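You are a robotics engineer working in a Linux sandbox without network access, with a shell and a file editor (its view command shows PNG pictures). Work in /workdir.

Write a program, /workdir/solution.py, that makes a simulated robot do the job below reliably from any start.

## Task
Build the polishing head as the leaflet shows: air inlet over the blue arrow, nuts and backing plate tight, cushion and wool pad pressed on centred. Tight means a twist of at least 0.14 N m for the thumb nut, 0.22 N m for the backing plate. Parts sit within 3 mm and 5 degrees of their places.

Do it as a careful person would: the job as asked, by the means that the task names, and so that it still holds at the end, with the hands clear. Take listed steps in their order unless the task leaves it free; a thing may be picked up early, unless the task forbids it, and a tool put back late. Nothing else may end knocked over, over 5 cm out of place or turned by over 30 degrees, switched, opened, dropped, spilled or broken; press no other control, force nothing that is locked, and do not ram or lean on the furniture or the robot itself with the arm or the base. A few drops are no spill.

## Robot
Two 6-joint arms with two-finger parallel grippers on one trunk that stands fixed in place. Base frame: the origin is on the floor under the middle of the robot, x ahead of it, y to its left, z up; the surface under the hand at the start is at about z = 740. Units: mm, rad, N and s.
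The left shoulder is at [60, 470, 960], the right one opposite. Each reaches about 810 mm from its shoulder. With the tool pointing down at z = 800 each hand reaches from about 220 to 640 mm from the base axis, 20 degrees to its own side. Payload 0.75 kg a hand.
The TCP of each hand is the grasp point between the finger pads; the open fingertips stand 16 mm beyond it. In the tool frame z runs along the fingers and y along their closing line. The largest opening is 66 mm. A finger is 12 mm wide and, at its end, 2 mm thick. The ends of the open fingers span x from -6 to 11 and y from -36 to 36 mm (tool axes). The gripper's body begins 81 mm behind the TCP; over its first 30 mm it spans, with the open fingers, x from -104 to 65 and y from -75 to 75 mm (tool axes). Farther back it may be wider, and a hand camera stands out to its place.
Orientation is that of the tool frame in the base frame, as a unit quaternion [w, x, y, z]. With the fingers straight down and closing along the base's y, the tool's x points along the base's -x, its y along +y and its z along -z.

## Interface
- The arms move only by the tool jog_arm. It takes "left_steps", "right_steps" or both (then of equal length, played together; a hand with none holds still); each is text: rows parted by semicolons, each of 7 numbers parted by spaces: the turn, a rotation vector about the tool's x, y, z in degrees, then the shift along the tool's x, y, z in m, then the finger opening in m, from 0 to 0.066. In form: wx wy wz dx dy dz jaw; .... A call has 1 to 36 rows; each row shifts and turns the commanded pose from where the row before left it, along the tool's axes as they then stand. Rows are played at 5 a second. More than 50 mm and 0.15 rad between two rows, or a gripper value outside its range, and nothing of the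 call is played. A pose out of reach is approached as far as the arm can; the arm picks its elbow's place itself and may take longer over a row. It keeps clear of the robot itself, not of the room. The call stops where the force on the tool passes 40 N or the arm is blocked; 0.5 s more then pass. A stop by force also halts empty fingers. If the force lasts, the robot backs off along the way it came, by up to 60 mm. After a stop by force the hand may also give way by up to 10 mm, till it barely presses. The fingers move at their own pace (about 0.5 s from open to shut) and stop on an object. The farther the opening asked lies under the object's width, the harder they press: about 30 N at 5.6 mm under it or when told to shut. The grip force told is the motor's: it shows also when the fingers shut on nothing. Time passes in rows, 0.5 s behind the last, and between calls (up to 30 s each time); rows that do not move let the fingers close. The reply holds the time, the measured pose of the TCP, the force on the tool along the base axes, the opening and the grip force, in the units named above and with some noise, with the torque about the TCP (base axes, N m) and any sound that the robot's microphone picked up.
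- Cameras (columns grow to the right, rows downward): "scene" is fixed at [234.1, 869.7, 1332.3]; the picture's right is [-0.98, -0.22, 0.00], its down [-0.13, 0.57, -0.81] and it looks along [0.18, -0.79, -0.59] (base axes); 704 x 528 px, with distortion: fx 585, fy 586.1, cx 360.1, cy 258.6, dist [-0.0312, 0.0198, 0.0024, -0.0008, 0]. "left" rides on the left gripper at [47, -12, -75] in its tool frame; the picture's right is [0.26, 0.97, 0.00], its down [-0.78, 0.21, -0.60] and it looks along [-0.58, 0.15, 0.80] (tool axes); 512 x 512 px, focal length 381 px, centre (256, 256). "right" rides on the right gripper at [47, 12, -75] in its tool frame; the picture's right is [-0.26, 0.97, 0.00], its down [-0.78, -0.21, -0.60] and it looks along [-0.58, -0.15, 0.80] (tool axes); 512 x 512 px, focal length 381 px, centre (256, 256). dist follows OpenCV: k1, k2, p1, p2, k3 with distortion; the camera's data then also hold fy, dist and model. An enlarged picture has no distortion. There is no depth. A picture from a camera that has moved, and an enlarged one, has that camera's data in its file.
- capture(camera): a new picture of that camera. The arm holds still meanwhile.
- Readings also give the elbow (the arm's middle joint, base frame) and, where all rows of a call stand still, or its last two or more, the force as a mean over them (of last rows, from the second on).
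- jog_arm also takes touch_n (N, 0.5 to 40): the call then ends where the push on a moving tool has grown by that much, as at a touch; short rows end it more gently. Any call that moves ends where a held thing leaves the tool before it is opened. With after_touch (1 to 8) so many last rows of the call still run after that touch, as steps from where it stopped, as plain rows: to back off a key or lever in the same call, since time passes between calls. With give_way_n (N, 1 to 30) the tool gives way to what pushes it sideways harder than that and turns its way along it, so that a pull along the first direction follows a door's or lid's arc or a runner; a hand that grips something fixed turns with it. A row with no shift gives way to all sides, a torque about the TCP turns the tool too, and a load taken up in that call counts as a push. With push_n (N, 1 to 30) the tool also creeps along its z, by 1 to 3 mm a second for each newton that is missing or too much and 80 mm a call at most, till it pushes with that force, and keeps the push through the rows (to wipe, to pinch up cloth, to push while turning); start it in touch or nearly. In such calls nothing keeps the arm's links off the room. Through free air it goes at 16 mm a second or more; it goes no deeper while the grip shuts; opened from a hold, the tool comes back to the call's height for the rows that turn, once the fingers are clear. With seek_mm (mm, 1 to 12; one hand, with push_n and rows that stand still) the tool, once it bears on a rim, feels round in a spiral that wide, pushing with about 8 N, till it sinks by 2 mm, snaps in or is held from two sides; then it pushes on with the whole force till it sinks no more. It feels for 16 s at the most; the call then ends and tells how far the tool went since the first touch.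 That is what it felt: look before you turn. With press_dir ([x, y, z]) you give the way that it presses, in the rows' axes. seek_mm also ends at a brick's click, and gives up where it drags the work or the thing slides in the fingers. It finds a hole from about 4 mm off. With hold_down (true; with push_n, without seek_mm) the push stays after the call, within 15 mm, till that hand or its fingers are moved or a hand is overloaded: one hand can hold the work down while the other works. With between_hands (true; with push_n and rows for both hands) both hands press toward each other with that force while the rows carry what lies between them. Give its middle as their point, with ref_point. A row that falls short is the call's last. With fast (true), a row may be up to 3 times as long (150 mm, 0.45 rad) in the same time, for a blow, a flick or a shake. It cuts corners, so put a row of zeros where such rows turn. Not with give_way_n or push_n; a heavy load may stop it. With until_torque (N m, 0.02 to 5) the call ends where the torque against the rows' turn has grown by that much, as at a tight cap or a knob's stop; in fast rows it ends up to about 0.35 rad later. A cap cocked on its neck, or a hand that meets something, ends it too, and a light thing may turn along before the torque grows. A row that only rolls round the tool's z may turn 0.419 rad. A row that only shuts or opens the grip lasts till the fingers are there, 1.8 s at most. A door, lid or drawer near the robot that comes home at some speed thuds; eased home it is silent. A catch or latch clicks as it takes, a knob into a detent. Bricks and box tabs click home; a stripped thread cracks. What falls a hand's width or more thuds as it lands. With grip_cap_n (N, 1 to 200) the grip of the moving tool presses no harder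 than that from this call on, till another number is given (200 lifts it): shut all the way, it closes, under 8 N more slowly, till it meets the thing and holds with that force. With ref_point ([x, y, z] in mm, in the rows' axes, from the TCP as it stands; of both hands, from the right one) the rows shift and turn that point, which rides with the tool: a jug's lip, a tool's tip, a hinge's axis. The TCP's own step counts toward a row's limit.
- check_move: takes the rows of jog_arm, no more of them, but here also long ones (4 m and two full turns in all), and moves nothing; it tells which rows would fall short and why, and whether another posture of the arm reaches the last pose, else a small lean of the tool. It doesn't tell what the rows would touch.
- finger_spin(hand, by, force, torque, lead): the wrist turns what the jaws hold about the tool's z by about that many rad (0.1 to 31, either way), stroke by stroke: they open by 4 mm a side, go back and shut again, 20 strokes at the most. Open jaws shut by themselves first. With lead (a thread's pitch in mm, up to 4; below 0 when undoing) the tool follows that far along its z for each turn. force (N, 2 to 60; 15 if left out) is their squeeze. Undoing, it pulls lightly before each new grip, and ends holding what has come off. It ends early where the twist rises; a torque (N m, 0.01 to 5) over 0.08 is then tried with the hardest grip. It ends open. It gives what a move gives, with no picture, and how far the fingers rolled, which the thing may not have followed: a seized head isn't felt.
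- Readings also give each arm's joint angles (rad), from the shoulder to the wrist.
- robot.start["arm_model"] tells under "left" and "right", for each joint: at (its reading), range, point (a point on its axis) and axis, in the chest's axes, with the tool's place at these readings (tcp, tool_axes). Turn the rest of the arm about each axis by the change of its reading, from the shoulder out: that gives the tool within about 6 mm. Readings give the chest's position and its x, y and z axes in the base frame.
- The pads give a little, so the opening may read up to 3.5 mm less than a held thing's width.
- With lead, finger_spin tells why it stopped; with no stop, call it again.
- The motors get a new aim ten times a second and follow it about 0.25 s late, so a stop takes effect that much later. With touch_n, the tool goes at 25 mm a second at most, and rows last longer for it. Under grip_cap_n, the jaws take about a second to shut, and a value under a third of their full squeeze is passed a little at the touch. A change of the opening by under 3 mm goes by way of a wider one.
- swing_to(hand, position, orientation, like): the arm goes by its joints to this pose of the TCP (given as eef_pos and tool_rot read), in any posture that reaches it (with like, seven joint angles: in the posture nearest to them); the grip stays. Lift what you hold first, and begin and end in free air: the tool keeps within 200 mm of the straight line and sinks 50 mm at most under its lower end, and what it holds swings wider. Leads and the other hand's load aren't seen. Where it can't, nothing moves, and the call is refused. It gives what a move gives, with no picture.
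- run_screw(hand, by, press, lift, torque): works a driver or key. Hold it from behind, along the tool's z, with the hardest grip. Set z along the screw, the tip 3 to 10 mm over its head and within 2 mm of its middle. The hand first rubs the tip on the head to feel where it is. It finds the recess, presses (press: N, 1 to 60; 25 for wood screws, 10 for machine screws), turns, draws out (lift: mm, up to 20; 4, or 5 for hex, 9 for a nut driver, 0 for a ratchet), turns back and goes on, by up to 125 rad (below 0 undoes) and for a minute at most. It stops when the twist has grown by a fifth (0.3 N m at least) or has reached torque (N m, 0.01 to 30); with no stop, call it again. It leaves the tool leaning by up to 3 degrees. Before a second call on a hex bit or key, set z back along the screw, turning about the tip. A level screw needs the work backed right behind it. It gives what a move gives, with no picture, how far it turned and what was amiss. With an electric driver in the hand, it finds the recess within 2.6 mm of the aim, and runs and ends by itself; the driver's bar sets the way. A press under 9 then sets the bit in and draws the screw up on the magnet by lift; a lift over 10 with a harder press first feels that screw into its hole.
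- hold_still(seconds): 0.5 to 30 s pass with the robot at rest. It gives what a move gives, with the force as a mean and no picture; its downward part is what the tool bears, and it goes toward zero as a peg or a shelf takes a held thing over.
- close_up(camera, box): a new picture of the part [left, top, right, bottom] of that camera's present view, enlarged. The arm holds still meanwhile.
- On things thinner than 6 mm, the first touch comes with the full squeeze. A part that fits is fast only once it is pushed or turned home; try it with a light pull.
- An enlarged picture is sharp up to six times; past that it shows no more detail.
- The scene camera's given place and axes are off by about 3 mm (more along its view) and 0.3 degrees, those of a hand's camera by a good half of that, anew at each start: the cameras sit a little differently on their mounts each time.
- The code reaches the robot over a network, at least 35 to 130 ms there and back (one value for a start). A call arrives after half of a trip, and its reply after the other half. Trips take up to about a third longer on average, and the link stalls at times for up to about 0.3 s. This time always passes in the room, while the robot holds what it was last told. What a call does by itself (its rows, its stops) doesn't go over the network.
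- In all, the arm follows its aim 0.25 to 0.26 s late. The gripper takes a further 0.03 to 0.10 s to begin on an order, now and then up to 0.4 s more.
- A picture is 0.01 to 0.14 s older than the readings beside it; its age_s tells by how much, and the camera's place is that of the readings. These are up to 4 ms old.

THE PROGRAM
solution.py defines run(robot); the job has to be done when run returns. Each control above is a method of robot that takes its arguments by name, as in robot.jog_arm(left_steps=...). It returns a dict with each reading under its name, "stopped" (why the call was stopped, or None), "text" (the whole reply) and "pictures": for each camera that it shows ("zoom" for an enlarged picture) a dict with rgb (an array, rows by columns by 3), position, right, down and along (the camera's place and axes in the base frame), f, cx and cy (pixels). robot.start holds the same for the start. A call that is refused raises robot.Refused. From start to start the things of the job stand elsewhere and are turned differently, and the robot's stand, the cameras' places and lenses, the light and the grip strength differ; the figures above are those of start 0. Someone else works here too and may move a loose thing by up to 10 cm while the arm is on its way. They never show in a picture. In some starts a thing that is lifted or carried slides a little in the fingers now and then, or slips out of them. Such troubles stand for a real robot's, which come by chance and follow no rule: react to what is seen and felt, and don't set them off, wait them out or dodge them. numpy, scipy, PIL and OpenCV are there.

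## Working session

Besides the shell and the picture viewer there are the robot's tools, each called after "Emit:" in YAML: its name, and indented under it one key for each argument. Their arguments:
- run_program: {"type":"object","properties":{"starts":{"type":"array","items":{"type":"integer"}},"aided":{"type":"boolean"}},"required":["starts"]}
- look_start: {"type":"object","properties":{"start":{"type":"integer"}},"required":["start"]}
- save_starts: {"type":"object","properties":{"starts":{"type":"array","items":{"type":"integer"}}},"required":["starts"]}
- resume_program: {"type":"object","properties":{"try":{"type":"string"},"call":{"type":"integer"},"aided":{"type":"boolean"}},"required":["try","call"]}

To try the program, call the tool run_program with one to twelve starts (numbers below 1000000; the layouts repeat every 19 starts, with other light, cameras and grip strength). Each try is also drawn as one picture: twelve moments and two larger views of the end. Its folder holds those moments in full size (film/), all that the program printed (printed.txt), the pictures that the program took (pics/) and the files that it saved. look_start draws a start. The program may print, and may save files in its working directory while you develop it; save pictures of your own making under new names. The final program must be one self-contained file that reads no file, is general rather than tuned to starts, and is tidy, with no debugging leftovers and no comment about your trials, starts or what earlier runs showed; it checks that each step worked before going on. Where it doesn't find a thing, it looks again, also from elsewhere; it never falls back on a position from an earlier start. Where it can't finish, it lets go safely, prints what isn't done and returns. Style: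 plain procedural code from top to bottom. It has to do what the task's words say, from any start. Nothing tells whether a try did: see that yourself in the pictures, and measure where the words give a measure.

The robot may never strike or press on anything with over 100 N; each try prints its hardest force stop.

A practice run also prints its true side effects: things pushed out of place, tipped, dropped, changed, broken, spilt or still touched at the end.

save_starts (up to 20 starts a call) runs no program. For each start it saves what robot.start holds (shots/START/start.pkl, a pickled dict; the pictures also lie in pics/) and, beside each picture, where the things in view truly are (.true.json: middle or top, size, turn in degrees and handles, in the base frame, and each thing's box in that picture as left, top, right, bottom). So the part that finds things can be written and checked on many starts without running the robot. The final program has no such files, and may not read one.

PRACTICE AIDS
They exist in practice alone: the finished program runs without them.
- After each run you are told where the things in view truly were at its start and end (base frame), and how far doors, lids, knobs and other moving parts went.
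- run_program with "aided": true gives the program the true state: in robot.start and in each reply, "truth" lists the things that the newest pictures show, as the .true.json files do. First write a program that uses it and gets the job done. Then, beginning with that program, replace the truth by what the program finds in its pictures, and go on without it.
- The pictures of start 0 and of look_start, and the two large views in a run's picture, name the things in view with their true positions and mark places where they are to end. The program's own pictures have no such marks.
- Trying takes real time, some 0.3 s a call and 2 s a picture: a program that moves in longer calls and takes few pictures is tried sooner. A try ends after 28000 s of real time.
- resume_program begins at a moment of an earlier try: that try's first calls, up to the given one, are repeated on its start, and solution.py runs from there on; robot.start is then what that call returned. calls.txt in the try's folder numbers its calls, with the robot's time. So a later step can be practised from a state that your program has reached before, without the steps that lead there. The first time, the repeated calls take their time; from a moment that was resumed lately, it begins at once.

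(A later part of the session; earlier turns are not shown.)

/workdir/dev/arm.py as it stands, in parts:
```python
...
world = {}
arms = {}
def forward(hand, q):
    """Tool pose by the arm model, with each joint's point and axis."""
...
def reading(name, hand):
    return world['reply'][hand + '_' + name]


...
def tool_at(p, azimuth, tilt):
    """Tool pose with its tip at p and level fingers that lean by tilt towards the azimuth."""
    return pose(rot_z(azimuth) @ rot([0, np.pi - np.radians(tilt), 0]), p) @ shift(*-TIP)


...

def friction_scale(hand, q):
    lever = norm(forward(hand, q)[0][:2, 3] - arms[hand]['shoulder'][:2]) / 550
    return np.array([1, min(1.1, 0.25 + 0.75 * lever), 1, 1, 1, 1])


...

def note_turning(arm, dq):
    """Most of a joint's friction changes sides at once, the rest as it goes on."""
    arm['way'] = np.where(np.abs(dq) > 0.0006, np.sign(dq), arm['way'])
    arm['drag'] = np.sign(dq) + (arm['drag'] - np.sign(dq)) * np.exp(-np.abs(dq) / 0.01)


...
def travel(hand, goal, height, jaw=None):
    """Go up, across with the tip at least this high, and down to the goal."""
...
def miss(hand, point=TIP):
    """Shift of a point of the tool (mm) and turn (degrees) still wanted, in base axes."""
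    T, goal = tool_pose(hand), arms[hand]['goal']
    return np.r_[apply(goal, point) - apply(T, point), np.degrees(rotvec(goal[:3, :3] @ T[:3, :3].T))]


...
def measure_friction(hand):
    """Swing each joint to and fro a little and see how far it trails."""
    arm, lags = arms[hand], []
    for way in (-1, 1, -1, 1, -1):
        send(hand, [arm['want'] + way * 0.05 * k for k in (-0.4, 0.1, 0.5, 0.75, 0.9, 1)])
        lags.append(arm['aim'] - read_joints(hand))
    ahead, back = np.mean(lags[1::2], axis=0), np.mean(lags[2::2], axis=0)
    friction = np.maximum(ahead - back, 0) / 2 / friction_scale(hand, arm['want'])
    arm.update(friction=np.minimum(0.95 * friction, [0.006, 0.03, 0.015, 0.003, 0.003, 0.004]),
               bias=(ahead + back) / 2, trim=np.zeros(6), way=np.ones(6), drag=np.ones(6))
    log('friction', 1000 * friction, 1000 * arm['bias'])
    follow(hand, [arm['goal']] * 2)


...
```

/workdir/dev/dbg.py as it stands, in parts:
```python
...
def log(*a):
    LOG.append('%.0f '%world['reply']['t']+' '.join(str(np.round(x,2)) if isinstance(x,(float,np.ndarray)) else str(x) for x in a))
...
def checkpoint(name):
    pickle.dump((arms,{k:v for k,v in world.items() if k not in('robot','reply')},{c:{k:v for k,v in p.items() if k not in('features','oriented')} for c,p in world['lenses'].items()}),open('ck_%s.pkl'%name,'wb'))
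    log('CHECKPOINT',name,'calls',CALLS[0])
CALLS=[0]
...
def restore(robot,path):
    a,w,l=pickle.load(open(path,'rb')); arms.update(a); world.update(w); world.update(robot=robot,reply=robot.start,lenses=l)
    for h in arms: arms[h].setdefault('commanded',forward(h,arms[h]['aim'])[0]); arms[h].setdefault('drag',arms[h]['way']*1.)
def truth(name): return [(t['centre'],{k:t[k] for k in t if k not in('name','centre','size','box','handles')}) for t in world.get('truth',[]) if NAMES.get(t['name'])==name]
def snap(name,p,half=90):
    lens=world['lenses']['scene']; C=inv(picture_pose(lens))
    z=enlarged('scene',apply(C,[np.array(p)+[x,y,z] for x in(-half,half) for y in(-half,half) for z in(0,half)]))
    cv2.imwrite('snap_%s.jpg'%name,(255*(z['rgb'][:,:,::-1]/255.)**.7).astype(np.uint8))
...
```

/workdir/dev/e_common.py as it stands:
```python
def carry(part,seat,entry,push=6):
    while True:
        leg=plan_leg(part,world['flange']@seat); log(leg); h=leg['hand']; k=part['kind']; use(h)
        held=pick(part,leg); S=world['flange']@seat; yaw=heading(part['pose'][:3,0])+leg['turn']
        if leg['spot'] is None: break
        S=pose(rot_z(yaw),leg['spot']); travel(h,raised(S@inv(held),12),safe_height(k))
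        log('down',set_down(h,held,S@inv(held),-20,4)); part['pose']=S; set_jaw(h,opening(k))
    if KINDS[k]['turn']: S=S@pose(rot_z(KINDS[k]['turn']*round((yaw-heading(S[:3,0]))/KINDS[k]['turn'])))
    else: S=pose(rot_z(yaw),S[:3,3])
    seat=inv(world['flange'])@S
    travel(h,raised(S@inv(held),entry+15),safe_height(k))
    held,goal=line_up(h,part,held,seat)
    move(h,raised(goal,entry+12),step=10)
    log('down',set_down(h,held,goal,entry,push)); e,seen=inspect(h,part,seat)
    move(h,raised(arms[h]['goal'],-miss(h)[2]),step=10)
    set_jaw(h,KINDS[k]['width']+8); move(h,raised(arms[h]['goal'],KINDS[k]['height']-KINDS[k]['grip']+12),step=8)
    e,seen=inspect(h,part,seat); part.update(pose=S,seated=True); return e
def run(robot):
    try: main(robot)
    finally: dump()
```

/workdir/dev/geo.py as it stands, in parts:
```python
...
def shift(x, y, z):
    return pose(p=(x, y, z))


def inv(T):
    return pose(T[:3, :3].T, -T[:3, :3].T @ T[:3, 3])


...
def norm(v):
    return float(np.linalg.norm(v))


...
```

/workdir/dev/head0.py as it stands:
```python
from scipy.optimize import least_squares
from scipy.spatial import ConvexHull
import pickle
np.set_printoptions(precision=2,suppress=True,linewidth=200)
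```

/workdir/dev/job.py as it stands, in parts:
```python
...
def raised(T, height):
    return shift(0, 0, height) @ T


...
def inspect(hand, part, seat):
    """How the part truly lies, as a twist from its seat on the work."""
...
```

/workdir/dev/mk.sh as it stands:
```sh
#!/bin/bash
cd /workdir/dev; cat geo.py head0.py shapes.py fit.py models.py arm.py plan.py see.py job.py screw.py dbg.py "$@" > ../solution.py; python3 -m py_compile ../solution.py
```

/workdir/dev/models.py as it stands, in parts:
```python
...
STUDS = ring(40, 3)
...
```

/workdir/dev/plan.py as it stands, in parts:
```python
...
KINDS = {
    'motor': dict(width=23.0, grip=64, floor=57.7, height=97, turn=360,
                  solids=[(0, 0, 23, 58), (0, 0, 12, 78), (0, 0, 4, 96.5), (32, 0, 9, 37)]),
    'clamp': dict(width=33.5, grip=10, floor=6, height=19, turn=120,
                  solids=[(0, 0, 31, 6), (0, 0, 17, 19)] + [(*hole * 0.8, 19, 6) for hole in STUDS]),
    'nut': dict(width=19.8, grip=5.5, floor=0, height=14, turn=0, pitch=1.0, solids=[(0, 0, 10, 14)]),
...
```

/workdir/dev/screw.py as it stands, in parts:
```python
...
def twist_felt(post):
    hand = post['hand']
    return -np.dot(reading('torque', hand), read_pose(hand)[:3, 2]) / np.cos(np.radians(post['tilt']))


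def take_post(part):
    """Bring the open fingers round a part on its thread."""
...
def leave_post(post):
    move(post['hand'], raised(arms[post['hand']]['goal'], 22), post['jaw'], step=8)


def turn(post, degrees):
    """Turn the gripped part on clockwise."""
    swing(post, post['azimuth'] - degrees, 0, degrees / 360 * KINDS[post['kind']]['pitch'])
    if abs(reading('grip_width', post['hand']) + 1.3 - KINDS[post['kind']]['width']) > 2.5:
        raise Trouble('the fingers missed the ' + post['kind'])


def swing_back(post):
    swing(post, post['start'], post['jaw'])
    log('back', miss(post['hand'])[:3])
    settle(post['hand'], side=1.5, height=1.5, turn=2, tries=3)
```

Emit:
run_program:
  starts: [4,7,2]
  aided: true

```text
start 4: the program ran to its end; ended at 226 s after 94 calls; force stops 0; side effects: none; picture: runs/020_start4/film.png
truly, at the start (base frame, mm): air motor middle [346.0, 194.0, 788.0], turned 13.0 degrees; clamp flange middle [421.0, 434.0, 749.0], turned -58.0 degrees; splash guard middle [611.0, 218.0, 748.0], turned -133.0 degrees; thumb nut middle [381.0, 115.0, 747.0], turned -173.0 degrees; thumb nut middle [567.0, 81.0, 747.0], turned -134.0 degrees; thumb nut middle [431.0, -15.0, 747.0], turned -107.0 degrees; backing plate middle [545.0, 339.0, 755.0], turned -9.0 degrees; foam cushion middle [573.0, 3.0, 746.0], turned 57.0 degrees; small wool pad middle [472.0, -115.0, 749.0], turned 2.0 degrees; mounting flange middle [490.0, 170.0, 786.0], turned -90.0 degrees
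truly, at the end (base frame, mm): air motor middle [346.0, 194.0, 788.0], turned 13.0 degrees; clamp flange middle [421.0, 434.0, 749.0], turned -58.0 degrees; splash guard middle [611.0, 218.0, 748.0], turned -133.0 degrees; thumb nut middle [381.0, 115.0, 747.0], turned -173.0 degrees; thumb nut middle [567.0, 81.0, 747.0], turned -134.0 degrees; thumb nut middle [431.0, -15.0, 747.0], turned -107.0 degrees; backing plate middle [545.0, 339.0, 755.0], turned -9.0 degrees; foam cushion middle [573.0, 3.0, 746.0], turned 57.0 degrees; small wool pad middle [472.0, -115.0, 749.0], turned 2.0 degrees; mounting flange middle [490.0, 170.0, 786.0], turned -90.0 degrees; leaflet middle [774.0, 162.0, 873.0], turned -91.0 degrees; steel parts dish middle [805.0, -310.0, 761.0], turned -90.0 degrees

start 7: the program ran to its end; ended at 228 s after 94 calls; force stops 0; side effects: none; picture: runs/020_start7/film.png
truly, at the start (base frame, mm): air motor middle [440.0, 247.0, 788.0], turned 129.0 degrees; clamp flange middle [457.0, 417.0, 749.0], turned 75.0 degrees; splash guard middle [578.0, 407.0, 748.0], turned 177.0 degrees; thumb nut middle [310.0, 237.0, 747.0], turned 85.0 degrees; thumb nut middle [522.0, -54.0, 747.0], turned -7.0 degrees; thumb nut middle [588.0, -19.0, 747.0], turned 50.0 degrees; backing plate middle [401.0, -34.0, 755.0], turned -35.0 degrees; foam cushion middle [618.0, 55.0, 746.0], turned 177.0 degrees; small wool pad middle [567.0, -179.0, 749.0], turned 89.0 degrees; mounting flange middle [490.0, 120.0, 786.0], turned -90.0 degrees
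truly, at the end (base frame, mm): air motor middle [440.0, 247.0, 788.0], turned 129.0 degrees; clamp flange middle [457.0, 417.0, 749.0], turned 75.0 degrees; splash guard middle [578.0, 407.0, 748.0], turned 177.0 degrees; thumb nut middle [310.0, 237.0, 747.0], turned 85.0 degrees; thumb nut middle [522.0, -54.0, 747.0], turned -7.0 degrees; thumb nut middle [588.0, -19.0, 747.0], turned 50.0 degrees; backing plate middle [401.0, -34.0, 755.0], turned -35.0 degrees; foam cushion middle [618.0, 55.0, 746.0], turned 177.0 degrees; mounting flange middle [490.0, 120.0, 786.0], turned -90.0 degrees; leaflet middle [787.0, 222.0, 873.0], turned -82.0 degrees

start 2: the program ran to its end; ended at 232 s after 94 calls; force stops 0; side effects: none; picture: runs/020_start2/film.png
truly, at the start (base frame, mm): air motor middle [491.0, -222.0, 788.0], turned -45.0 degrees; clamp flange middle [638.0, 165.0, 749.0], turned -54.0 degrees; splash guard middle [454.0, 194.0, 748.0], turned -96.0 degrees; thumb nut middle [588.0, -179.0, 747.0], turned -146.0 degrees; thumb nut middle [487.0, 77.0, 747.0], turned -175.0 degrees; thumb nut middle [350.0, -42.0, 747.0], turned 170.0 degrees; backing plate middle [381.0, -124.0, 755.0], turned 25.0 degrees; foam cushion middle [281.0, -135.0, 746.0], turned -95.0 degrees; small wool pad middle [393.0, -380.0, 749.0], turned 90.0 degrees; mounting flange middle [490.0, -80.0, 786.0], turned -90.0 degrees; leaflet middle [776.0, -164.0, 873.0], turned -86.0 degrees
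truly, at the end (base frame, mm): air motor middle [491.0, -222.0, 788.0], turned -45.0 degrees; clamp flange middle [638.0, 165.0, 749.0], turned -54.0 degrees; splash guard middle [454.0, 194.0, 748.0], turned -96.0 degrees; thumb nut middle [588.0, -179.0, 747.0], turned -146.0 degrees; thumb nut middle [487.0, 77.0, 747.0], turned -175.0 degrees; thumb nut middle [350.0, -42.0, 747.0], turned 170.0 degrees; backing plate middle [381.0, -124.0, 755.0], turned 25.0 degrees; foam cushion middle [281.0, -135.0, 746.0], turned -95.0 degrees; small wool pad middle [393.0, -380.0, 749.0], turned 90.0 degrees; mounting flange middle [490.0, -80.0, 786.0], turned -90.0 degrees; leaflet middle [776.0, -164.0, 873.0], turned -86.0 degrees
```

```bash
cd /workdir; for r in runs/020_*; do echo $r; grep friction $r/log.txt; done; paste <(cut -c1-36 runs/020_start4/log.txt) <(cut -c1-36 runs/020_start7/log.txt) <(cut -c1-36 runs/020_start2/log.txt) | sed 's/\[[^]]*\t/\t/g' | column -t -s$'\t'
```

```text
runs/020_start2
15 friction [ 2.91 15.56  8.2   3.53  3.46  2.79] [ 1.77 -2.41 -4.56 -6.61  2.82  0.22]
136 friction [ 2.04 15.15  5.56  3.81  4.63  1.02] [-1.14 -8.46  1.76  8.82 -1.08 -5.64]
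runs/020_start4
17 friction [ 3.75 15.35  7.27  3.07  3.15  1.87] [ -0.11 -11.38   0.17   2.48  -4.37   0.14]
133 friction [ 0.93 14.39  7.84  4.98  2.95  1.45] [ 2.44 -2.57 -4.33 -8.64  0.57  2.31]
runs/020_start7
16 friction [ 3.03 15.5   4.39  1.82  6.5   3.1 ] [ 0.8  -9.62  5.15 -2.2  -6.31  0.48]
133 friction [ 2.87 15.17  6.25  3.84  5.04  1.11] [ 0.67 -6.03  0.83 -4.34 -3.38  0.34]bash: column: command not found
```

```bash
cd /workdir; python3 - <<'E'
L=[open(f'runs/020_start{s}/log.txt').read().split('\n') for s in (4,7,2)]
for r in zip(*L): print(' | '.join((x[:x.find(']')+1] if x else '').ljust(36) for x in r))
E
```

```text
17 friction [ 3.75 15.35  7.27  3.07  3.15  1.87] | 16 friction [ 3.03 15.5   4.39  1.82  6.5   3.1 ] | 15 friction [ 2.91 15.56  8.2   3.53  3.46  2.79]
23 arrive [-0.6   0.72 -0.59]        | 22 arrive [ 0.01 -0.44  0.68]        | 22 arrive [0.53 0.41 1.18]          
29 t 0 [0.63 1.01 2.19]              | 28 t 0 [0.73 0.54 3.46]              | 28 t 0 [0.75 0.01 3.15]             
35 t 0 [-1.34  0.61  1.71]           | 35 t 0 [-0.14  1.16  3.39]           | 34 t 0 [1.34 0.83 2.85]             
41 t 0 [0.2  0.82 2.1 ]              | 41 t 0 [-0.02  1.68  2.71]           | 40 t 0 [1.13 0.89 2.77]             
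48 t 0 [-1.14  1.14  1.51]           | 48 t 0 [-0.44  0.62  2.48]           | 48 t 0 [1.39 0.91 3.14]             
49 up [0.01 0.3  3.56]               | 49 up [ 0.63 -0.45  2.55]            | 49 up [1.13 0.24 1.95]              
50 up [0.   0.32 3.87]               | 50 up [ 0.96 -0.55  4.43]            | 50 up [0.45 0.61 2.68]              
50 up [-0.05  0.37  2.98]            | 50 up [ 1.11 -0.72  4.53]            | 50 up [0.79 0.05 1.87]              
51 up [-0.31  0.42  2.5 ]            | 51 up [ 1.47 -0.9   4.43]            | 51 up [0.04 0.8  1.51]              
52 dn [-1.    0.54  0.62]            | 52 dn [ 1.04 -0.48  5.84]            | 52 dn [-0.61  0.7   0.33]           
53 dn [-1.1   0.91  0.83]            | 53 dn [ 0.3  -0.15  3.96]            | 53 dn [-0.93  0.82 -0.76]           
54 dn [-1.28  0.92 -0.77]            | 54 dn [ 1.14 -0.37  1.04]            | 54 dn [-0.47  0.33 -0.98]           
54 dn [-0.52  0.07 -0.02]            | 54 dn [0.06 0.43 0.47]               | 55 dn [ 0.09  0.08 -0.21]           
57 arrive [-1.94  0.83 -3.11]        | 58 arrive [-0.51  0.68 -1.64]        | 58 arrive [-0.15  0.53 -1.06]       
64 t 0 [-0.13  2.03 -1.82]           | 64 t 0 [ 0.26  1.97 -1.12]           | 64 t 0 [-0.1   2.2  -0.51]          
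70 t 0 [-1.27  1.3  -1.92]           | 70 t 0 [ 0.32  1.33 -0.67]           | 70 t 0 [ 0.1   1.09 -0.87]          
76 t 0 [-0.7   1.48 -1.7 ]           | 76 t 0 [-0.22  1.65 -1.02]           | 76 t 0 [ 0.    2.3  -0.42]          
83 t 0 [-0.95  0.94 -1.74]           | 83 t 0 [ 0.51  0.85 -1.38]           | 83 t 0 [ 0.13  0.76 -0.47]          
84 up [ 0.49  0.37 -0.56]            | 84 up [ 1.87 -0.01  0.21]            | 84 up [ 0.39  0.88 -1.64]           
84 up [-0.24  0.39 -0.92]            | 84 up [ 2.25 -0.1   0.33]            | 84 up [ 0.45  0.82 -1.22]           
85 up [ 0.29  0.21 -1.39]            | 85 up [1.73 0.12 0.16]               | 85 up [ 0.04  1.03 -0.49]           
86 up [-0.49  0.72 -1.95]            | 86 up [ 1.9   0.33 -0.31]            | 86 up [ 0.52  0.83 -1.27]           
87 dn [-1.42  1.   -3.53]            | 87 dn [-0.17  1.25 -3.66]            | 87 dn [-0.87  1.02 -2.64]           
88 dn [-1.7   1.28 -3.85]            | 88 dn [ 0.07  0.96 -2.9 ]            | 88 dn [-0.85  0.71 -1.58]           
88 dn [-1.87  1.26 -3.18]            | 88 dn [-0.52  1.37 -2.52]            | 89 dn [-0.44  0.57 -1.42]           
89 dn [-1.4   1.16 -3.31]            | 89 dn [ 0.22  0.72 -1.86]            | 90 dn [-0.66  0.96 -1.54]           
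94 arrive [-0.65 -0.75  0.73]        | 95 arrive [0.46 0.92 2.5 ]           | 95 arrive [0.31 0.15 2.23]          
97 t 36 [-0.58 -1.18  1.29]          | 97 t 36 [ 0.76 -1.46  3.49]          | 98 t 36 [ 0.11 -0.11  1.79]         
100 t 36 [0.21 0.21 1.29]            | 100 t 36 [ 1.63 -0.05  3.38]         | 101 t 36 [0.24 0.17 1.4 ]           
103 t 36 [-1.73 -1.69  1.03]         | 103 t 36 [ 1.18 -1.37  3.09]         | 104 t 36 [0.8  0.58 1.62]           
106 t 36 [0.61 0.41 0.98]            | 106 t 36 [1.35 0.37 2.62]            | 108 t 36 [0.77 0.5  0.62]           
107 up [0.85 0.36 1.74]              | 107 up [ 1.73 -0.32  5.64]           | 109 up [0.9  0.4  2.03]             
108 up [1.29 0.69 4.55]              | 108 up [ 1.99 -0.32  6.85]           | 110 up [2.33 2.11 5.17]             
109 up [ 1.15 -0.24  5.74]           | 109 up [ 1.75 -0.26  6.57]           | 110 up [2.17 2.08 3.79]             
110 up [ 0.92 -0.11  5.09]           | 109 up [ 1.6  -0.01  6.49]           | 111 up [2.53 1.68 4.78]             
110 dn [-0.21  0.59  0.87]           | 110 dn [0.6  1.44 3.08]              | 112 dn [1.42 1.89 2.45]             
111 dn [-0.54  1.69 -1.93]           | 111 dn [0.13 1.78 0.65]              | 113 dn [1.63 1.59 1.41]             
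112 dn [ 0.17  1.49 -0.84]           | 112 dn [ 0.37  1.77 -0.17]           | 114 dn [1.82 1.52 3.  ]             
113 dn [0.43 1.52 0.63]              | 112 dn [0.29 1.78 1.2 ]              | 114 dn [1.78 1.58 1.51]             
133 friction [ 0.93 14.39  7.84  4.98  2.95  1.45] | 133 friction [ 2.87 15.17  6.25  3.84  5.04  1.11] | 136 friction [ 2.04 15.15  5.56  3.81  4.63  1.02]
139 arrive [-1.53  0.23 -0.9 ]       | 139 arrive [-1.28 -0.98  0.11]       | 142 arrive [-0.56  0.34 -0.11]      
145 t 0 [-0.25  1.14  3.08]          | 145 t 0 [0.13 0.66 3.36]             | 148 t 0 [-0.2  -0.4   2.89]         
151 t 0 [-1.47  1.09  2.07]          | 152 t 0 [0.43 0.29 3.74]             | 155 t 0 [-0.47  0.68  2.76]         
158 t 0 [ 0.41 -0.36  2.6 ]          | 158 t 0 [-0.47 -0.18  2.9 ]          | 161 t 0 [-0.37 -0.21  2.58]         
164 t 0 [-1.64  1.66  1.87]          | 164 t 0 [-0.75  0.67  2.56]          | 168 t 0 [-0.71  0.01  2.49]         
165 up [-1.16  1.55  0.67]           | 165 up [-0.23  0.91  2.75]           | 169 up [0.06 0.86 2.76]             
166 up [-2.13  0.63 -0.98]           | 166 up [0.44 1.28 3.33]              | 170 up [0.52 1.14 3.55]             
166 up [-2.38 -0.04  0.94]           | 166 up [-0.11  0.54  3.46]           | 170 up [0.42 0.82 4.17]             
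167 up [-1.34  1.    2.  ]           | 167 up [-0.05  0.51  3.37]           | 171 up [-0.18  0.85  2.69]          
168 dn [-0.89  0.1  -1.19]           | 168 dn [-0.09  0.38  2.47]           | 172 dn [-1.4  -0.46  0.34]          
169 dn [-1.6   0.09 -1.78]           | 169 dn [0.37 0.73 3.34]              | 173 dn [-1.83 -0.77 -1.95]          
170 dn [-1.04  0.23 -1.21]           | 169 dn [0.37 0.73 0.44]              | 174 dn [-0.93 -0.2  -1.08]          
170 dn [-0.87  0.37 -2.02]           | 170 dn [-0.78 -0.23 -1.71]           | 174 dn [-0.92  0.09  0.1 ]          
173 arrive [-1.08 -0.44 -1.82]       | 173 arrive [-0.49 -0.81 -1.94]       | 177 arrive [-1.49 -0.25 -3.11]      
180 t 0 [-1.   -1.29 -0.83]          | 179 t 0 [ 0.07 -0.38 -0.75]          | 184 t 0 [-0.92 -0.56 -1.63]         
186 t 0 [-0.96 -0.96 -1.12]          | 185 t 0 [-0.47  0.39 -1.15]          | 190 t 0 [-0.25 -0.66 -1.63]         
192 t 0 [-1.15 -0.34 -1.22]          | 191 t 0 [ 0.2  -1.26 -0.53]          | 196 t 0 [-1.21 -0.41 -1.73]         
198 t 0 [-1.9  -0.76 -1.59]          | 197 t 0 [-0.29 -0.23 -0.84]          | 203 t 0 [-0.37 -0.18 -2.82]         
199 up [-0.86 -0.26 -1.7 ]           | 198 up [ 0.75 -0.37 -0.24]           | 204 up [ 1.14  0.61 -0.46]          
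200 up [-0.23 -0.03 -0.89]           | 199 up [-0.31 -0.67 -1.39]           | 204 up [ 1.01  0.4  -1.52]          
201 up [-1.15 -0.34 -0.95]           | 200 up [-0.25 -0.52 -0.77]           | 205 up [ 0.78  0.36 -1.19]          
202 up [-0.69 -0.19 -1.32]           | 201 up [-0.48 -0.93 -1.23]           | 206 up [ 0.97  0.38 -0.78]          
202 dn [-1.82 -1.17 -2.9 ]           | 202 dn [-0.78 -1.08 -2.54]           | 207 dn [-1.09 -0.91 -3.92]          
203 dn [-0.55 -0.74 -2.36]           | 202 dn [-0.57 -1.09 -2.27]           | 208 dn [-1.25 -0.99 -3.15]          
204 dn [-0.92 -0.93 -1.98]           | 203 dn [ 0.05 -0.59 -2.11]           | 208 dn [-1.23 -0.98 -3.28]          
205 dn [-0.72 -0.85 -1.72]           | 204 dn [ 0.25 -0.61 -1.75]           | 209 dn [-0.4  -0.47 -2.33]          
209 arrive [-0.13  0.45  0.01]       | 208 arrive [ 1.16 -0.46  1.99]       | 214 arrive [-0.56 -0.07  0.93]      
212 t 36 [-0.27 -0.83 -0.06]         | 211 t 36 [0.68 0.1  1.79]            | 216 t 36 [0.59 1.48 2.9 ]           
214 t 36 [-0.   -1.23  0.82]         | 215 t 36 [ 0.52 -0.18  1.59]         | 220 t 36 [-0.23  1.98  2.97]        
217 t 36 [-0.21 -0.33 -0.19]         | 218 t 36 [ 0.65 -0.09  1.78]         | 223 t 36 [-0.31  1.57  2.82]        
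220 t 36 [ 1.22 -1.36  0.68]         | 222 t 36 [1.13 0.56 1.28]            | 226 t 36 [-0.65  1.08  2.71]        
221 up [ 0.95 -0.71  1.93]           | 222 up [ 0.51 -0.2   0.74]           | 226 up [-0.83  1.11  4.25]          
222 up [ 0.82 -0.15  4.84]           | 223 up [-0.06 -0.52  0.38]           | 227 up [-0.28  1.24  4.72]          
222 up [ 1.21 -0.2   4.95]           | 224 up [0.32 0.22 2.9 ]              | 228 up [0.69 1.54 6.03]             
223 up [ 0.96 -0.15  4.67]           | 225 up [0.82 0.22 4.9 ]              | 229 up [0.73 1.29 5.75]             
224 dn [ 1.78 -1.21  0.76]           | 226 dn [-0.28 -0.8   2.37]           | 230 dn [0.01 0.95 1.34]             
225 dn [ 1.09 -2.09 -1.66]           | 226 dn [ 0.06 -0.58 -0.23]           | 230 dn [-1.86  1.2  -0.34]          
226 dn [ 1.72 -1.64  0.19]           | 227 dn [-0.84 -1.07  0.16]           | 231 dn [-2.24  1.12 -0.16]          
226 dn [ 1.71 -1.54 -0.45]           | 228 dn [-0.76 -0.92  0.35]           | 232 dn [-1.57  1.51  1.7 ]          
                                     |                                      |                                     
```

```bash
cd /workdir/dev; python3 - <<'E'
s=open('arm.py').read()
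old=s[s.index("def friction_scale(hand, q):"):s.index("def note_turning")]
new='''def shoulder_load(hand, q):
    """How the shoulder's friction and its sag grow as the arm reaches out."""
    lever = norm(forward(hand, q)[0][:2, 3] - arms[hand]['shoulder'][:2]) / 550
    return np.array([1, min(1.15, 0.25 + 0.8 * lever), 1, 1, 1, 1]), np.array([0, -0.018 * lever, 0, 0, 0, 0])


def aim_for(hand, q):
    arm = arms[hand]
    scale, sag = shoulder_load(hand, q)
    return q + sag + arm['bias'] + arm['trim'] + (0.72 * arm['way'] + 0.28 * arm['drag']) * arm['friction'] * scale


'''
s=s.replace(old,new)
s=s.replace("    friction = np.maximum(ahead - back, 0) / 2 / friction_scale(hand, arm['want'])\n","    scale, sag = shoulder_load(hand, arm['want'])\n    friction = np.maximum(ahead - back, 0) / 2 / scale\n")
s=s.replace("np.minimum(0.95 * friction,","np.minimum(friction,").replace("bias=(ahead + back) / 2, trim","bias=(ahead + back) / 2 - sag, trim")
open('arm.py','w').write(s)
E
cat > e12.py <<'E'
def nut_truth(p): return [(t[1]['yaw'],t[1]['foot_top_z'][0],t[1]['tilt']) for t in truth('nut') if norm(np.array(t[0][:2])-p[:2])<9]
def run_down(part,degrees):
    post=take_post(part); log('post',post); h=post['hand']
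    while degrees>1:
        d=min(degrees,post['start']-post['end']); turn(post,d); degrees-=d
        part['pose']=raised(part['pose'],-d/360)
        log('stroke',miss(h)[:3],reading('grip_width',h),reading('force',h),twist_felt(post),nut_truth(post['place']))
        swing_back(post)
    leave_post(post); inspect(h,part,inv(world['flange'])@part['pose'])
def main(robot):
    restore(robot,'/workdir/runs/013_start4/ck_nuts.pkl'); CALLS[0]=268; world['working']='left'
    travel('left',tool_at([440,165,900],-40,10),900); measure_friction('left')
    nuts=[p for p in world['parts'] if p['kind']=='nut']
    for part,s in zip(nuts,STUDS):
        part['seat']=world['flange']@shift(*s,74.7)
        run_down(part,5.7*360)
    checkpoint('down')
    for k in (2,0,1,2,0,1):
        part=nuts[k]; post=take_post(part); h=post['hand']; log('tighten',k)
        for stroke in range(2):
            while post['azimuth']-10>=post['end']:
                turn(post,10); log(' ',post['azimuth'],reading('grip_width',h),twist_felt(post),reading('force',h),nut_truth(post['place']),[t[1]['tilt'] for t in truth('clamp')])
            swing_back(post)
        leave_post(post); e,_=inspect(h,part,inv(world['flange'])@part['pose']); part['pose']=raised(part['pose'],e[2])
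E
./mk.sh e_common.py e12.py
```

```text
(no output)
```

Emit:
resume_program:
  try: "013_start4"
  call: 268
  aided: true

```text
start 4: the program crashed; ended at 972 s after 272 calls; force stops 0; side effects: none; picture: runs/021_start4/film.png
truly, at the start (base frame, mm): air motor middle [346.0, 194.0, 788.0], turned 13.0 degrees; clamp flange middle [421.0, 434.0, 749.0], turned -58.0 degrees; splash guard middle [611.0, 218.0, 748.0], turned -133.0 degrees; thumb nut middle [381.0, 115.0, 747.0], turned -173.0 degrees; thumb nut middle [567.0, 81.0, 747.0], turned -134.0 degrees; thumb nut middle [431.0, -15.0, 747.0], turned -107.0 degrees; backing plate middle [545.0, 339.0, 755.0], turned -9.0 degrees; foam cushion middle [573.0, 3.0, 746.0], turned 57.0 degrees; small wool pad middle [472.0, -115.0, 749.0], turned 2.0 degrees; mounting flange middle [490.0, 170.0, 786.0], turned -90.0 degrees
truly, at the end (base frame, mm): air motor middle [482.0, 169.0, 799.0], turned -91.0 degrees; clamp flange middle [501.0, 169.0, 818.0], turned -91.0 degrees; splash guard middle [611.0, 218.0, 748.0], turned -133.0 degrees; thumb nut middle [530.0, 169.0, 822.0], turned -165.0 degrees; thumb nut middle [470.0, 205.0, 822.0], turned -155.0 degrees; thumb nut middle [470.0, 136.0, 822.0], turned 115.0 degrees; backing plate middle [545.0, 339.0, 755.0], turned -9.0 degrees; foam cushion middle [573.0, 3.0, 746.0], turned 57.0 degrees; small wool pad middle [472.0, -115.0, 749.0], turned 2.0 degrees; mounting flange middle [490.0, 170.0, 786.0], turned -91.0 degrees; leaflet middle [774.0, 162.0, 873.0], turned -91.0 degrees; test amplifier middle [555.0, -885.0, 790.0], turned -90.0 degrees
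Traceback (most recent call last):
  File "solution.py", line 1109, in run
    try: main(robot)
         ~~~~^^^^^^^
  File "solution.py", line 1132, in main
    turn(post,10); log(' ',post['azimuth'],reading('grip_width',h),twist_felt(post),reading('force',h),nut_truth(post['place']),[t[1]['tilt'] for t in truth('clamp')])
    ~~~~^^^^^^^^^
  File "solution.py", line 1037, in turn
    raise Trouble('the fingers missed the ' + post['kind'])
<run_path>.Trouble: the fingers missed the nut
```

```bash
cd /workdir; sed 's/np\.\(int\|float\)64//g' runs/021_start4/log.txt | grep -v '^  fit' | cut -c1-100 > /tmp/l.txt; grep -n CHECK /tmp/l.txt; grep back /tmp/l.txt | awk '{$1="";$2=""; printf "%s;", $0}'; echo; grep -v back /tmp/l.txt | sed -n '/CHECK/,$p' | head -130
```

```text
79:806 CHECKPOINT down calls 398
  [ 1.06 -0.55 2.05];  [0.32 0.29 0.43];  [-0.08 0.32 -0.17];  [0.7 1.13 0.52];  [0.54 0.91 0.53];  [0.55 0.68 0.84];  [0.75 1.09 0.74];  [ 0.68 1.42 -0.18];  [ 1.03 1.18 -0.56];  [-0.32 -0.31 -0.68];  [-0.74 0.32 -0.58];  [-0.93 -0.91 -0.28];  [-2.58 1.65 -2.06];  [1.58 0.26 1.61];  [-0.98 1.83 -1.55];  [-0.1 0.2 -0.4];  [-0.2 0.23 0.06];  [-1.01 0.13 -0.57];  [-1.09 -0.61 -0.09];  [-0.93 0.92 -0.35];  [-1.15 0.43 0.21];  [-0.5 0.81 -0.5 ];  [-1.37 0.49 0.09];  [-1.36 0.19 -1.76];  [ 0.06 -1.56 0.39];  [-0.16 0.2 0.41];  [-0.84 0.31 0.46];  [-0.01 -0.49 0.39];  [-0.16 0.49 0.16];  [-0.7 -0.01 0.7 ];  [-0.21 -0.02 0.26];  [-0.82 -0.49 0.37];  [ 0.29 -0.19 1.32];  [ 0.44 -0.42 1.29];  [-1.52 -0.81 -1.41];  [-0.02 -0.6 0.92];  [1.28 0.53 2. ];  [ 0.62 -0.08 0.59];  [ 0. -0.98 -0.14];
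806 CHECKPOINT down calls 398
810 inspect 0.92 [-0.47 -0.16  0.25  0.34 -0.45  0.  ] [([529.0, 170.0, 822.0], {'yaw': -55.0, 'tilt
815 tighten 2
816   410 18.5 0.03 [-4.8, 4.1, 1.9] [(-54.0, 815.0, 0)] [0]
817   400 18.1 0.02 [-0.1, -0.6, 2.3] [(-64.0, 815.0, 0)] [0]
818   390 18.1 0.03 [-3.5, 3.5, 0.4] [(-74.0, 815.0, 0)] [0]
819   380 18.1 0.05 [-4.1, 3.3, 0.1] [(-84.0, 815.0, 0)] [0]
820   370 18.1 0.01 [-3.9, 3.9, 0.5] [(-94.0, 815.0, 0)] [0]
821   360 18.1 -0.03 [-4.3, 4.4, 2.1] [(-105.0, 815.0, 0)] [0]
822   350 18.1 0.06 [-4.0, 3.6, 0.7] [(-115.0, 815.0, 0)] [0]
823   340 18.1 0.04 [0.9, -1.0, 3.0] [(-125.0, 815.0, 0)] [0]
824   330 18.1 0.0 [0.7, -0.2, 3.6] [(-135.0, 815.0, 0)] [0]
825   320 18.1 0.03 [-0.1, 1.0, 4.0] [(-145.0, 815.0, 0)] [0]
826   310 18.1 0.04 [3.3, -2.0, 8.6] [(-155.0, 815.0, 0)] [0]
827   300 18.1 0.02 [8.8, -6.4, -0.9] [(-165.0, 815.0, 0)] [0]
828   290 18.1 0.03 [7.1, -6.1, -0.9] [(-175.0, 815.0, 0)] [0]
829   280 18.1 0.05 [7.2, -6.6, -2.1] [(175.0, 815.0, 0)] [0]
830   270 18.1 0.08 [7.5, -6.9, -1.3] [(165.0, 815.0, 0)] [0]
831   260 18.1 0.08 [8.5, -6.5, -3.0] [(155.0, 815.0, 0)] [0]
832   250 18.1 0.16 [2.7, -3.1, -2.7] [(146.0, 815.0, 0)] [0]
833   240 18.1 0.18 [8.5, -6.2, -3.9] [(136.0, 815.0, 0)] [0]
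834   230 18.3 0.34 [7.6, -6.6, -2.5] [(128.0, 815.0, 0)] [0]
835   220 18.7 0.26 [7.5, -6.6, -2.7] [(124.0, 815.0, 0)] [1]
846   410 18.4 0.23 [-4.2, 4.4, 2.0] [(123.0, 815.0, 0)] [1]
848   400 18.0 0.32 [-5.1, 4.2, 2.7] [(122.0, 815.0, 0)] [1]
848   390 18.8 0.2 [-4.7, 3.0, 2.9] [(121.0, 815.0, 0)] [1]
849   380 18.4 0.06 [-3.0, 1.8, 2.7] [(121.0, 815.0, 0)] [1]
850   370 18.3 0.2 [-5.3, 4.5, 5.5] [(121.0, 815.0, 0)] [1]
852   360 18.4 0.32 [-3.3, 2.3, 6.1] [(120.0, 815.0, 0)] [1]
852   350 18.9 0.18 [-3.5, 4.4, 4.8] [(119.0, 815.0, 0)] [1]
854   340 18.3 0.06 [-6.8, 5.7, 3.8] [(119.0, 815.0, 0)] [1]
854   330 18.2 0.26 [2.7, -1.3, 7.8] [(119.0, 815.0, 0)] [1]
855   320 18.6 0.28 [-4.0, 4.2, 2.8] [(118.0, 815.0, 0)] [1]
856   310 18.9 0.15 [1.6, -0.8, 8.4] [(118.0, 815.0, 0)] [1]
857   300 18.2 0.09 [6.8, -5.2, 0.0] [(118.0, 815.0, 0)] [1]
858   290 18.2 0.35 [5.1, -4.6, 0.8] [(117.0, 815.0, 0)] [1]
859   280 18.8 0.23 [3.2, -3.7, -0.1] [(116.0, 815.0, 0)] [1]
860   270 19.0 0.14 [5.9, -4.4, 0.5] [(116.0, 815.0, 0)] [1]
861   260 18.1 0.15 [7.8, -4.0, -0.9] [(116.0, 815.0, 0)] [1]
862   250 18.6 0.3 [5.5, -5.7, 0.0] [(116.0, 815.0, 0)] [1]
863   240 18.8 0.23 [6.0, -3.7, 0.7] [(115.0, 815.0, 0)] [1]
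864   230 18.3 0.08 [2.1, -0.8, -1.2] [(115.0, 815.0, 0)] [1]
865   220 18.2 0.24 [3.3, -2.1, 0.3] [(115.0, 815.0, 0)] [1]
875 inspect 0.89 [-0.61 -0.45  0.21  0.27 -0.65 -0.  ] [([530.0, 169.0, 822.0], {'yaw': -55.0, 'tilt
879 inspect 0.88 [-0.3   0.29  0.1  -0.4  -0.18 -0.  ] [([530.0, 169.0, 822.0], {'yaw': -55.0, 'tilt
884 tighten 0
885   402 18.2 0.08 [9.9, -7.2, -2.8] [(-64.0, 815.0, 0)] [0]
886   392 18.2 0.14 [7.0, -4.8, -3.4] [(-74.0, 815.0, 0)] [0]
887   382 18.2 0.15 [8.9, -5.6, -2.8] [(-84.0, 815.0, 0)] [0]
888   372 18.2 0.15 [7.6, -6.0, -4.4] [(-93.0, 815.0, 0)] [0]
889   362 18.2 0.16 [9.1, -6.4, -4.2] [(-103.0, 815.0, 0)] [0]
890   352 18.2 0.21 [8.3, -6.0, -4.6] [(-113.0, 815.0, 0)] [0]
891   342 18.2 0.21 [3.5, -3.0, -8.0] [(-122.0, 815.0, 0)] [0]
892   332 18.2 0.26 [1.0, -0.6, -8.1] [(-131.0, 815.0, 0)] [0]
893   322 18.3 0.33 [5.7, -4.1, -4.1] [(-140.0, 815.0, 0)] [0]
894   312 18.4 0.35 [-3.9, 1.2, -3.9] [(-146.0, 815.0, 0)] [0]
895   302 18.9 0.23 [-7.8, 4.2, -2.9] [(-146.0, 815.0, 0)] [0]
896   292 18.6 0.06 [-8.4, 4.0, 1.5] [(-147.0, 815.0, 0)] [0]
897   282 18.3 0.26 [-6.0, 3.5, -0.1] [(-147.0, 815.0, 0)] [0]
898   272 18.2 0.34 [-6.2, 3.4, -0.5] [(-152.0, 815.0, 0)] [0]
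899   262 18.8 0.25 [-5.9, 3.8, 0.7] [(-153.0, 815.0, 0)] [0]
900   252 18.6 0.12 [-7.3, 4.5, 1.3] [(-153.0, 815.0, 0)] [0]
901   242 18.2 0.17 [-7.3, 4.0, 0.9] [(-153.0, 815.0, 0)] [0]
902   232 18.3 0.38 [-6.1, 3.6, 0.4] [(-156.0, 815.0, 0)] [0]
911   402 18.9 0.24 [8.5, -7.2, -1.6] [(-157.0, 815.0, 0)] [0]
912   392 18.6 0.11 [9.1, -5.3, -3.7] [(-157.0, 815.0, 0)] [0]
913   382 18.3 0.17 [8.8, -6.2, -4.9] [(-157.0, 815.0, 0)] [0]
914   372 18.3 0.33 [9.9, -6.5, -5.7] [(-159.0, 815.0, 0)] [0]
915   362 18.9 0.23 [10.4, -6.7, -3.8] [(-160.0, 815.0, 0)] [0]
916   352 18.6 0.08 [8.7, -5.6, -3.2] [(-160.0, 815.0, 0)] [0]
917   342 18.2 0.19 [8.2, -6.0, -3.4] [(-160.0, 815.0, 0)] [0]
918   332 18.6 0.33 [6.0, -4.2, -7.8] [(-162.0, 815.0, 0)] [0]
919   322 18.8 0.24 [2.6, -2.0, -2.4] [(-162.0, 815.0, 0)] [0]
920   312 18.6 0.07 [-4.5, 2.4, 1.3] [(-162.0, 815.0, 0)] [0]
921   302 17.9 0.21 [-5.6, 3.8, -1.8] [(-163.0, 815.0, 0)] [0]
922   292 19.1 0.27 [-8.3, 3.8, 1.4] [(-164.0, 815.0, 0)] [0]
923   282 18.9 0.17 [-8.3, 4.2, 1.6] [(-164.0, 815.0, 0)] [0]
924   272 18.4 0.05 [-5.7, 3.0, 0.1] [(-164.0, 815.0, 0)] [0]
925   262 18.4 0.29 [-6.9, 3.2, 1.8] [(-165.0, 815.0, 0)] [0]
926   252 18.7 0.25 [-6.6, 3.2, 1.1] [(-166.0, 815.0, 0)] [0]
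927   242 18.7 0.18 [-8.2, 4.2, 0.5] [(-166.0, 815.0, 0)] [0]
928   232 18.1 0.12 [-5.5, 3.1, 1.9] [(-166.0, 815.0, 0)] [0]
938 inspect 0.9 [-0.53  0.29 -0.48  0.03 -0.39 -0.  ] [([530.0, 169.0, 822.0], {'yaw': -166.0, 'tilt
942 inspect 0.9 [ 0.11  0.73  0.13 -0.21 -0.33 -0.  ] [([530.0, 169.0, 822.0], {'yaw': -166.0, 'tilt
946 tighten 1
948   414 18.2 0.05 [-4.4, 2.5, 3.2] [(15.0, 815.0, 0)] [0]
949   404 18.2 0.01 [-4.0, 2.0, 1.6] [(6.0, 815.0, 0)] [0]
950   394 18.2 0.02 [-3.4, 2.5, 1.4] [(-4.0, 815.0, 0)] [0]
951   384 18.2 0.04 [-8.0, 3.9, 3.3] [(-14.0, 815.0, 0)] [0]
952   374 18.2 0.05 [-7.3, 4.0, 2.8] [(-24.0, 815.0, 0)] [0]
953   364 18.2 0.05 [-7.2, 4.7, 3.1] [(-34.0, 815.0, 0)] [0]
954   354 18.2 0.04 [-2.2, 2.0, 3.3] [(-44.0, 815.0, 0)] [0]
955   344 18.2 0.06 [-3.6, 2.0, 3.8] [(-54.0, 815.0, 0)] [0]
956   334 18.2 0.01 [-3.2, 2.7, 4.3] [(-63.0, 815.0, 0)] [0]
957   324 18.2 0.13 [-3.7, 2.8, 4.0] [(-73.0, 815.0, 0)] [0]
958   314 18.2 0.09 [-2.4, 2.2, 8.5] [(-82.0, 815.0, 0)] [0]
959   304 18.2 0.15 [0.8, -1.4, 1.1] [(-91.0, 815.0, 0)] [0]
960   294 18.2 0.17 [3.1, -1.0, 0.4] [(-101.0, 815.0, 0)] [0]
961   284 18.2 0.17 [3.6, -1.0, -0.5] [(-110.0, 815.0, 0)] [0]
962   274 18.2 0.2 [3.5, -1.7, -0.7] [(-119.0, 815.0, 0)] [0]
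963   264 18.2 0.25 [1.6, -2.4, -3.4] [(-129.0, 815.0, 0)] [0]
964   254 18.2 0.31 [2.6, -0.3, -4.1] [(-138.0, 815.0, 0)] [0]
965   244 18.4 0.31 [1.7, -0.8, -5.4] [(-146.0, 815.0, 0)] [0]
966   234 18.4 0.41 [1.1, -1.8, -4.6] [(-154.0, 815.0, 0)] [0]
```

```bash
cd /workdir; grep -c SOUND runs/021_start4/log.txt
cd dev; cat >> screw.py <<'E'


def run_down(part, turns):
    """Turn the part on by so many turns in long strokes."""
    post = take_post(part)
    left = 360 * turns
    while left > 1:
        degrees = min(left, post['start'] - post['end'])
        turn(post, degrees)
        left -= degrees
        log('stroke', miss(post['hand'])[:3], reading('grip_width', post['hand']), twist_felt(post), near_truth(part))
        swing_back(post)
    leave_post(post)
    part['pose'] = raised(part['pose'], -turns * KINDS[part['kind']]['pitch'])


def tighten(part, twist, most):
    post = take_post(part)
    felt = [0, 0]
    for step in range(most):
        if post['azimuth'] - 10 < post['end']:
            swing_back(post)
        turn(post, 10)
        felt.append(twist_felt(post))
        log(' ', post['azimuth'], reading('grip_width', post['hand']), felt[-1], reading('force', post['hand']), near_truth(part))
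        if min(felt[-2:]) > twist:
            break
    leave_post(post)
    part['pose'] = raised(part['pose'], -step / 36 * KINDS[part['kind']]['pitch'])
E
cat >> dbg.py <<'E'
def near_truth(part): return [(t[1]['yaw'],t[1]['foot_top_z'][0],t[1]['tilt']) for t in truth(part['kind']) if norm(np.array(t[0][:2])-part['pose'][:2,3])<15]
E
cat > e14.py <<'E'
def main(robot):
    restore(robot,'/workdir/runs/021_start4/ck_down.pkl'); CALLS[0]=398
    P={p['kind']:p for p in world['parts']}
    nuts=[p for p in world['parts'] if p['kind']=='nut']
    for k in (2,0,1,2): tighten(nuts[k],0.22,70)
    checkpoint('tight')
    log('E',carry(P['guard'],shift(0,0,88.5),19.5)); log(truth('guard')); snap('guard',[490,170,800],60)
    checkpoint('guard')
    log('E',carry(P['plate'],shift(0,0,98),10)); log(truth('plate')); snap('plate',[490,170,800],60)
    checkpoint('plate')
E
./mk.sh e_common.py e14.py
```

```text
0
```

Emit:
resume_program:
  try: "021_start4"
  call: 398
  aided: true

```text
start 4: the program ran to its end; ended at 1015 s after 192 calls; force stops 0; side effects: none; picture: runs/022_start4/film.png
truly, at the start (base frame, mm): air motor middle [346.0, 194.0, 788.0], turned 13.0 degrees; clamp flange middle [421.0, 434.0, 749.0], turned -58.0 degrees; splash guard middle [611.0, 218.0, 748.0], turned -133.0 degrees; thumb nut middle [381.0, 115.0, 747.0], turned -173.0 degrees; thumb nut middle [567.0, 81.0, 747.0], turned -134.0 degrees; thumb nut middle [431.0, -15.0, 747.0], turned -107.0 degrees; backing plate middle [545.0, 339.0, 755.0], turned -9.0 degrees; foam cushion middle [573.0, 3.0, 746.0], turned 57.0 degrees; small wool pad middle [472.0, -115.0, 749.0], turned 2.0 degrees; mounting flange middle [490.0, 170.0, 786.0], turned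 -90.0 degrees
truly, at the end (base frame, mm): air motor middle [482.0, 169.0, 799.0], turned -90.0 degrees; clamp flange middle [500.0, 169.0, 818.0], turned -91.0 degrees; splash guard middle [490.0, 170.0, 837.0], turned -144.0 degrees; thumb nut middle [530.0, 170.0, 822.0], turned -140.0 degrees; thumb nut middle [470.0, 135.0, 822.0], turned 128.0 degrees; backing plate middle [490.0, 169.0, 852.0], turned -19.0 degrees; foam cushion middle [573.0, 3.0, 746.0], turned 57.0 degrees; small wool pad middle [472.0, -115.0, 749.0], turned 2.0 degrees; mounting flange middle [490.0, 170.0, 786.0], turned -90.0 degrees; leaflet middle [774.0, 162.0, 873.0], turned -91.0 degrees; test amplifier middle [555.0, -885.0, 790.0], turned -90.0 degrees
```

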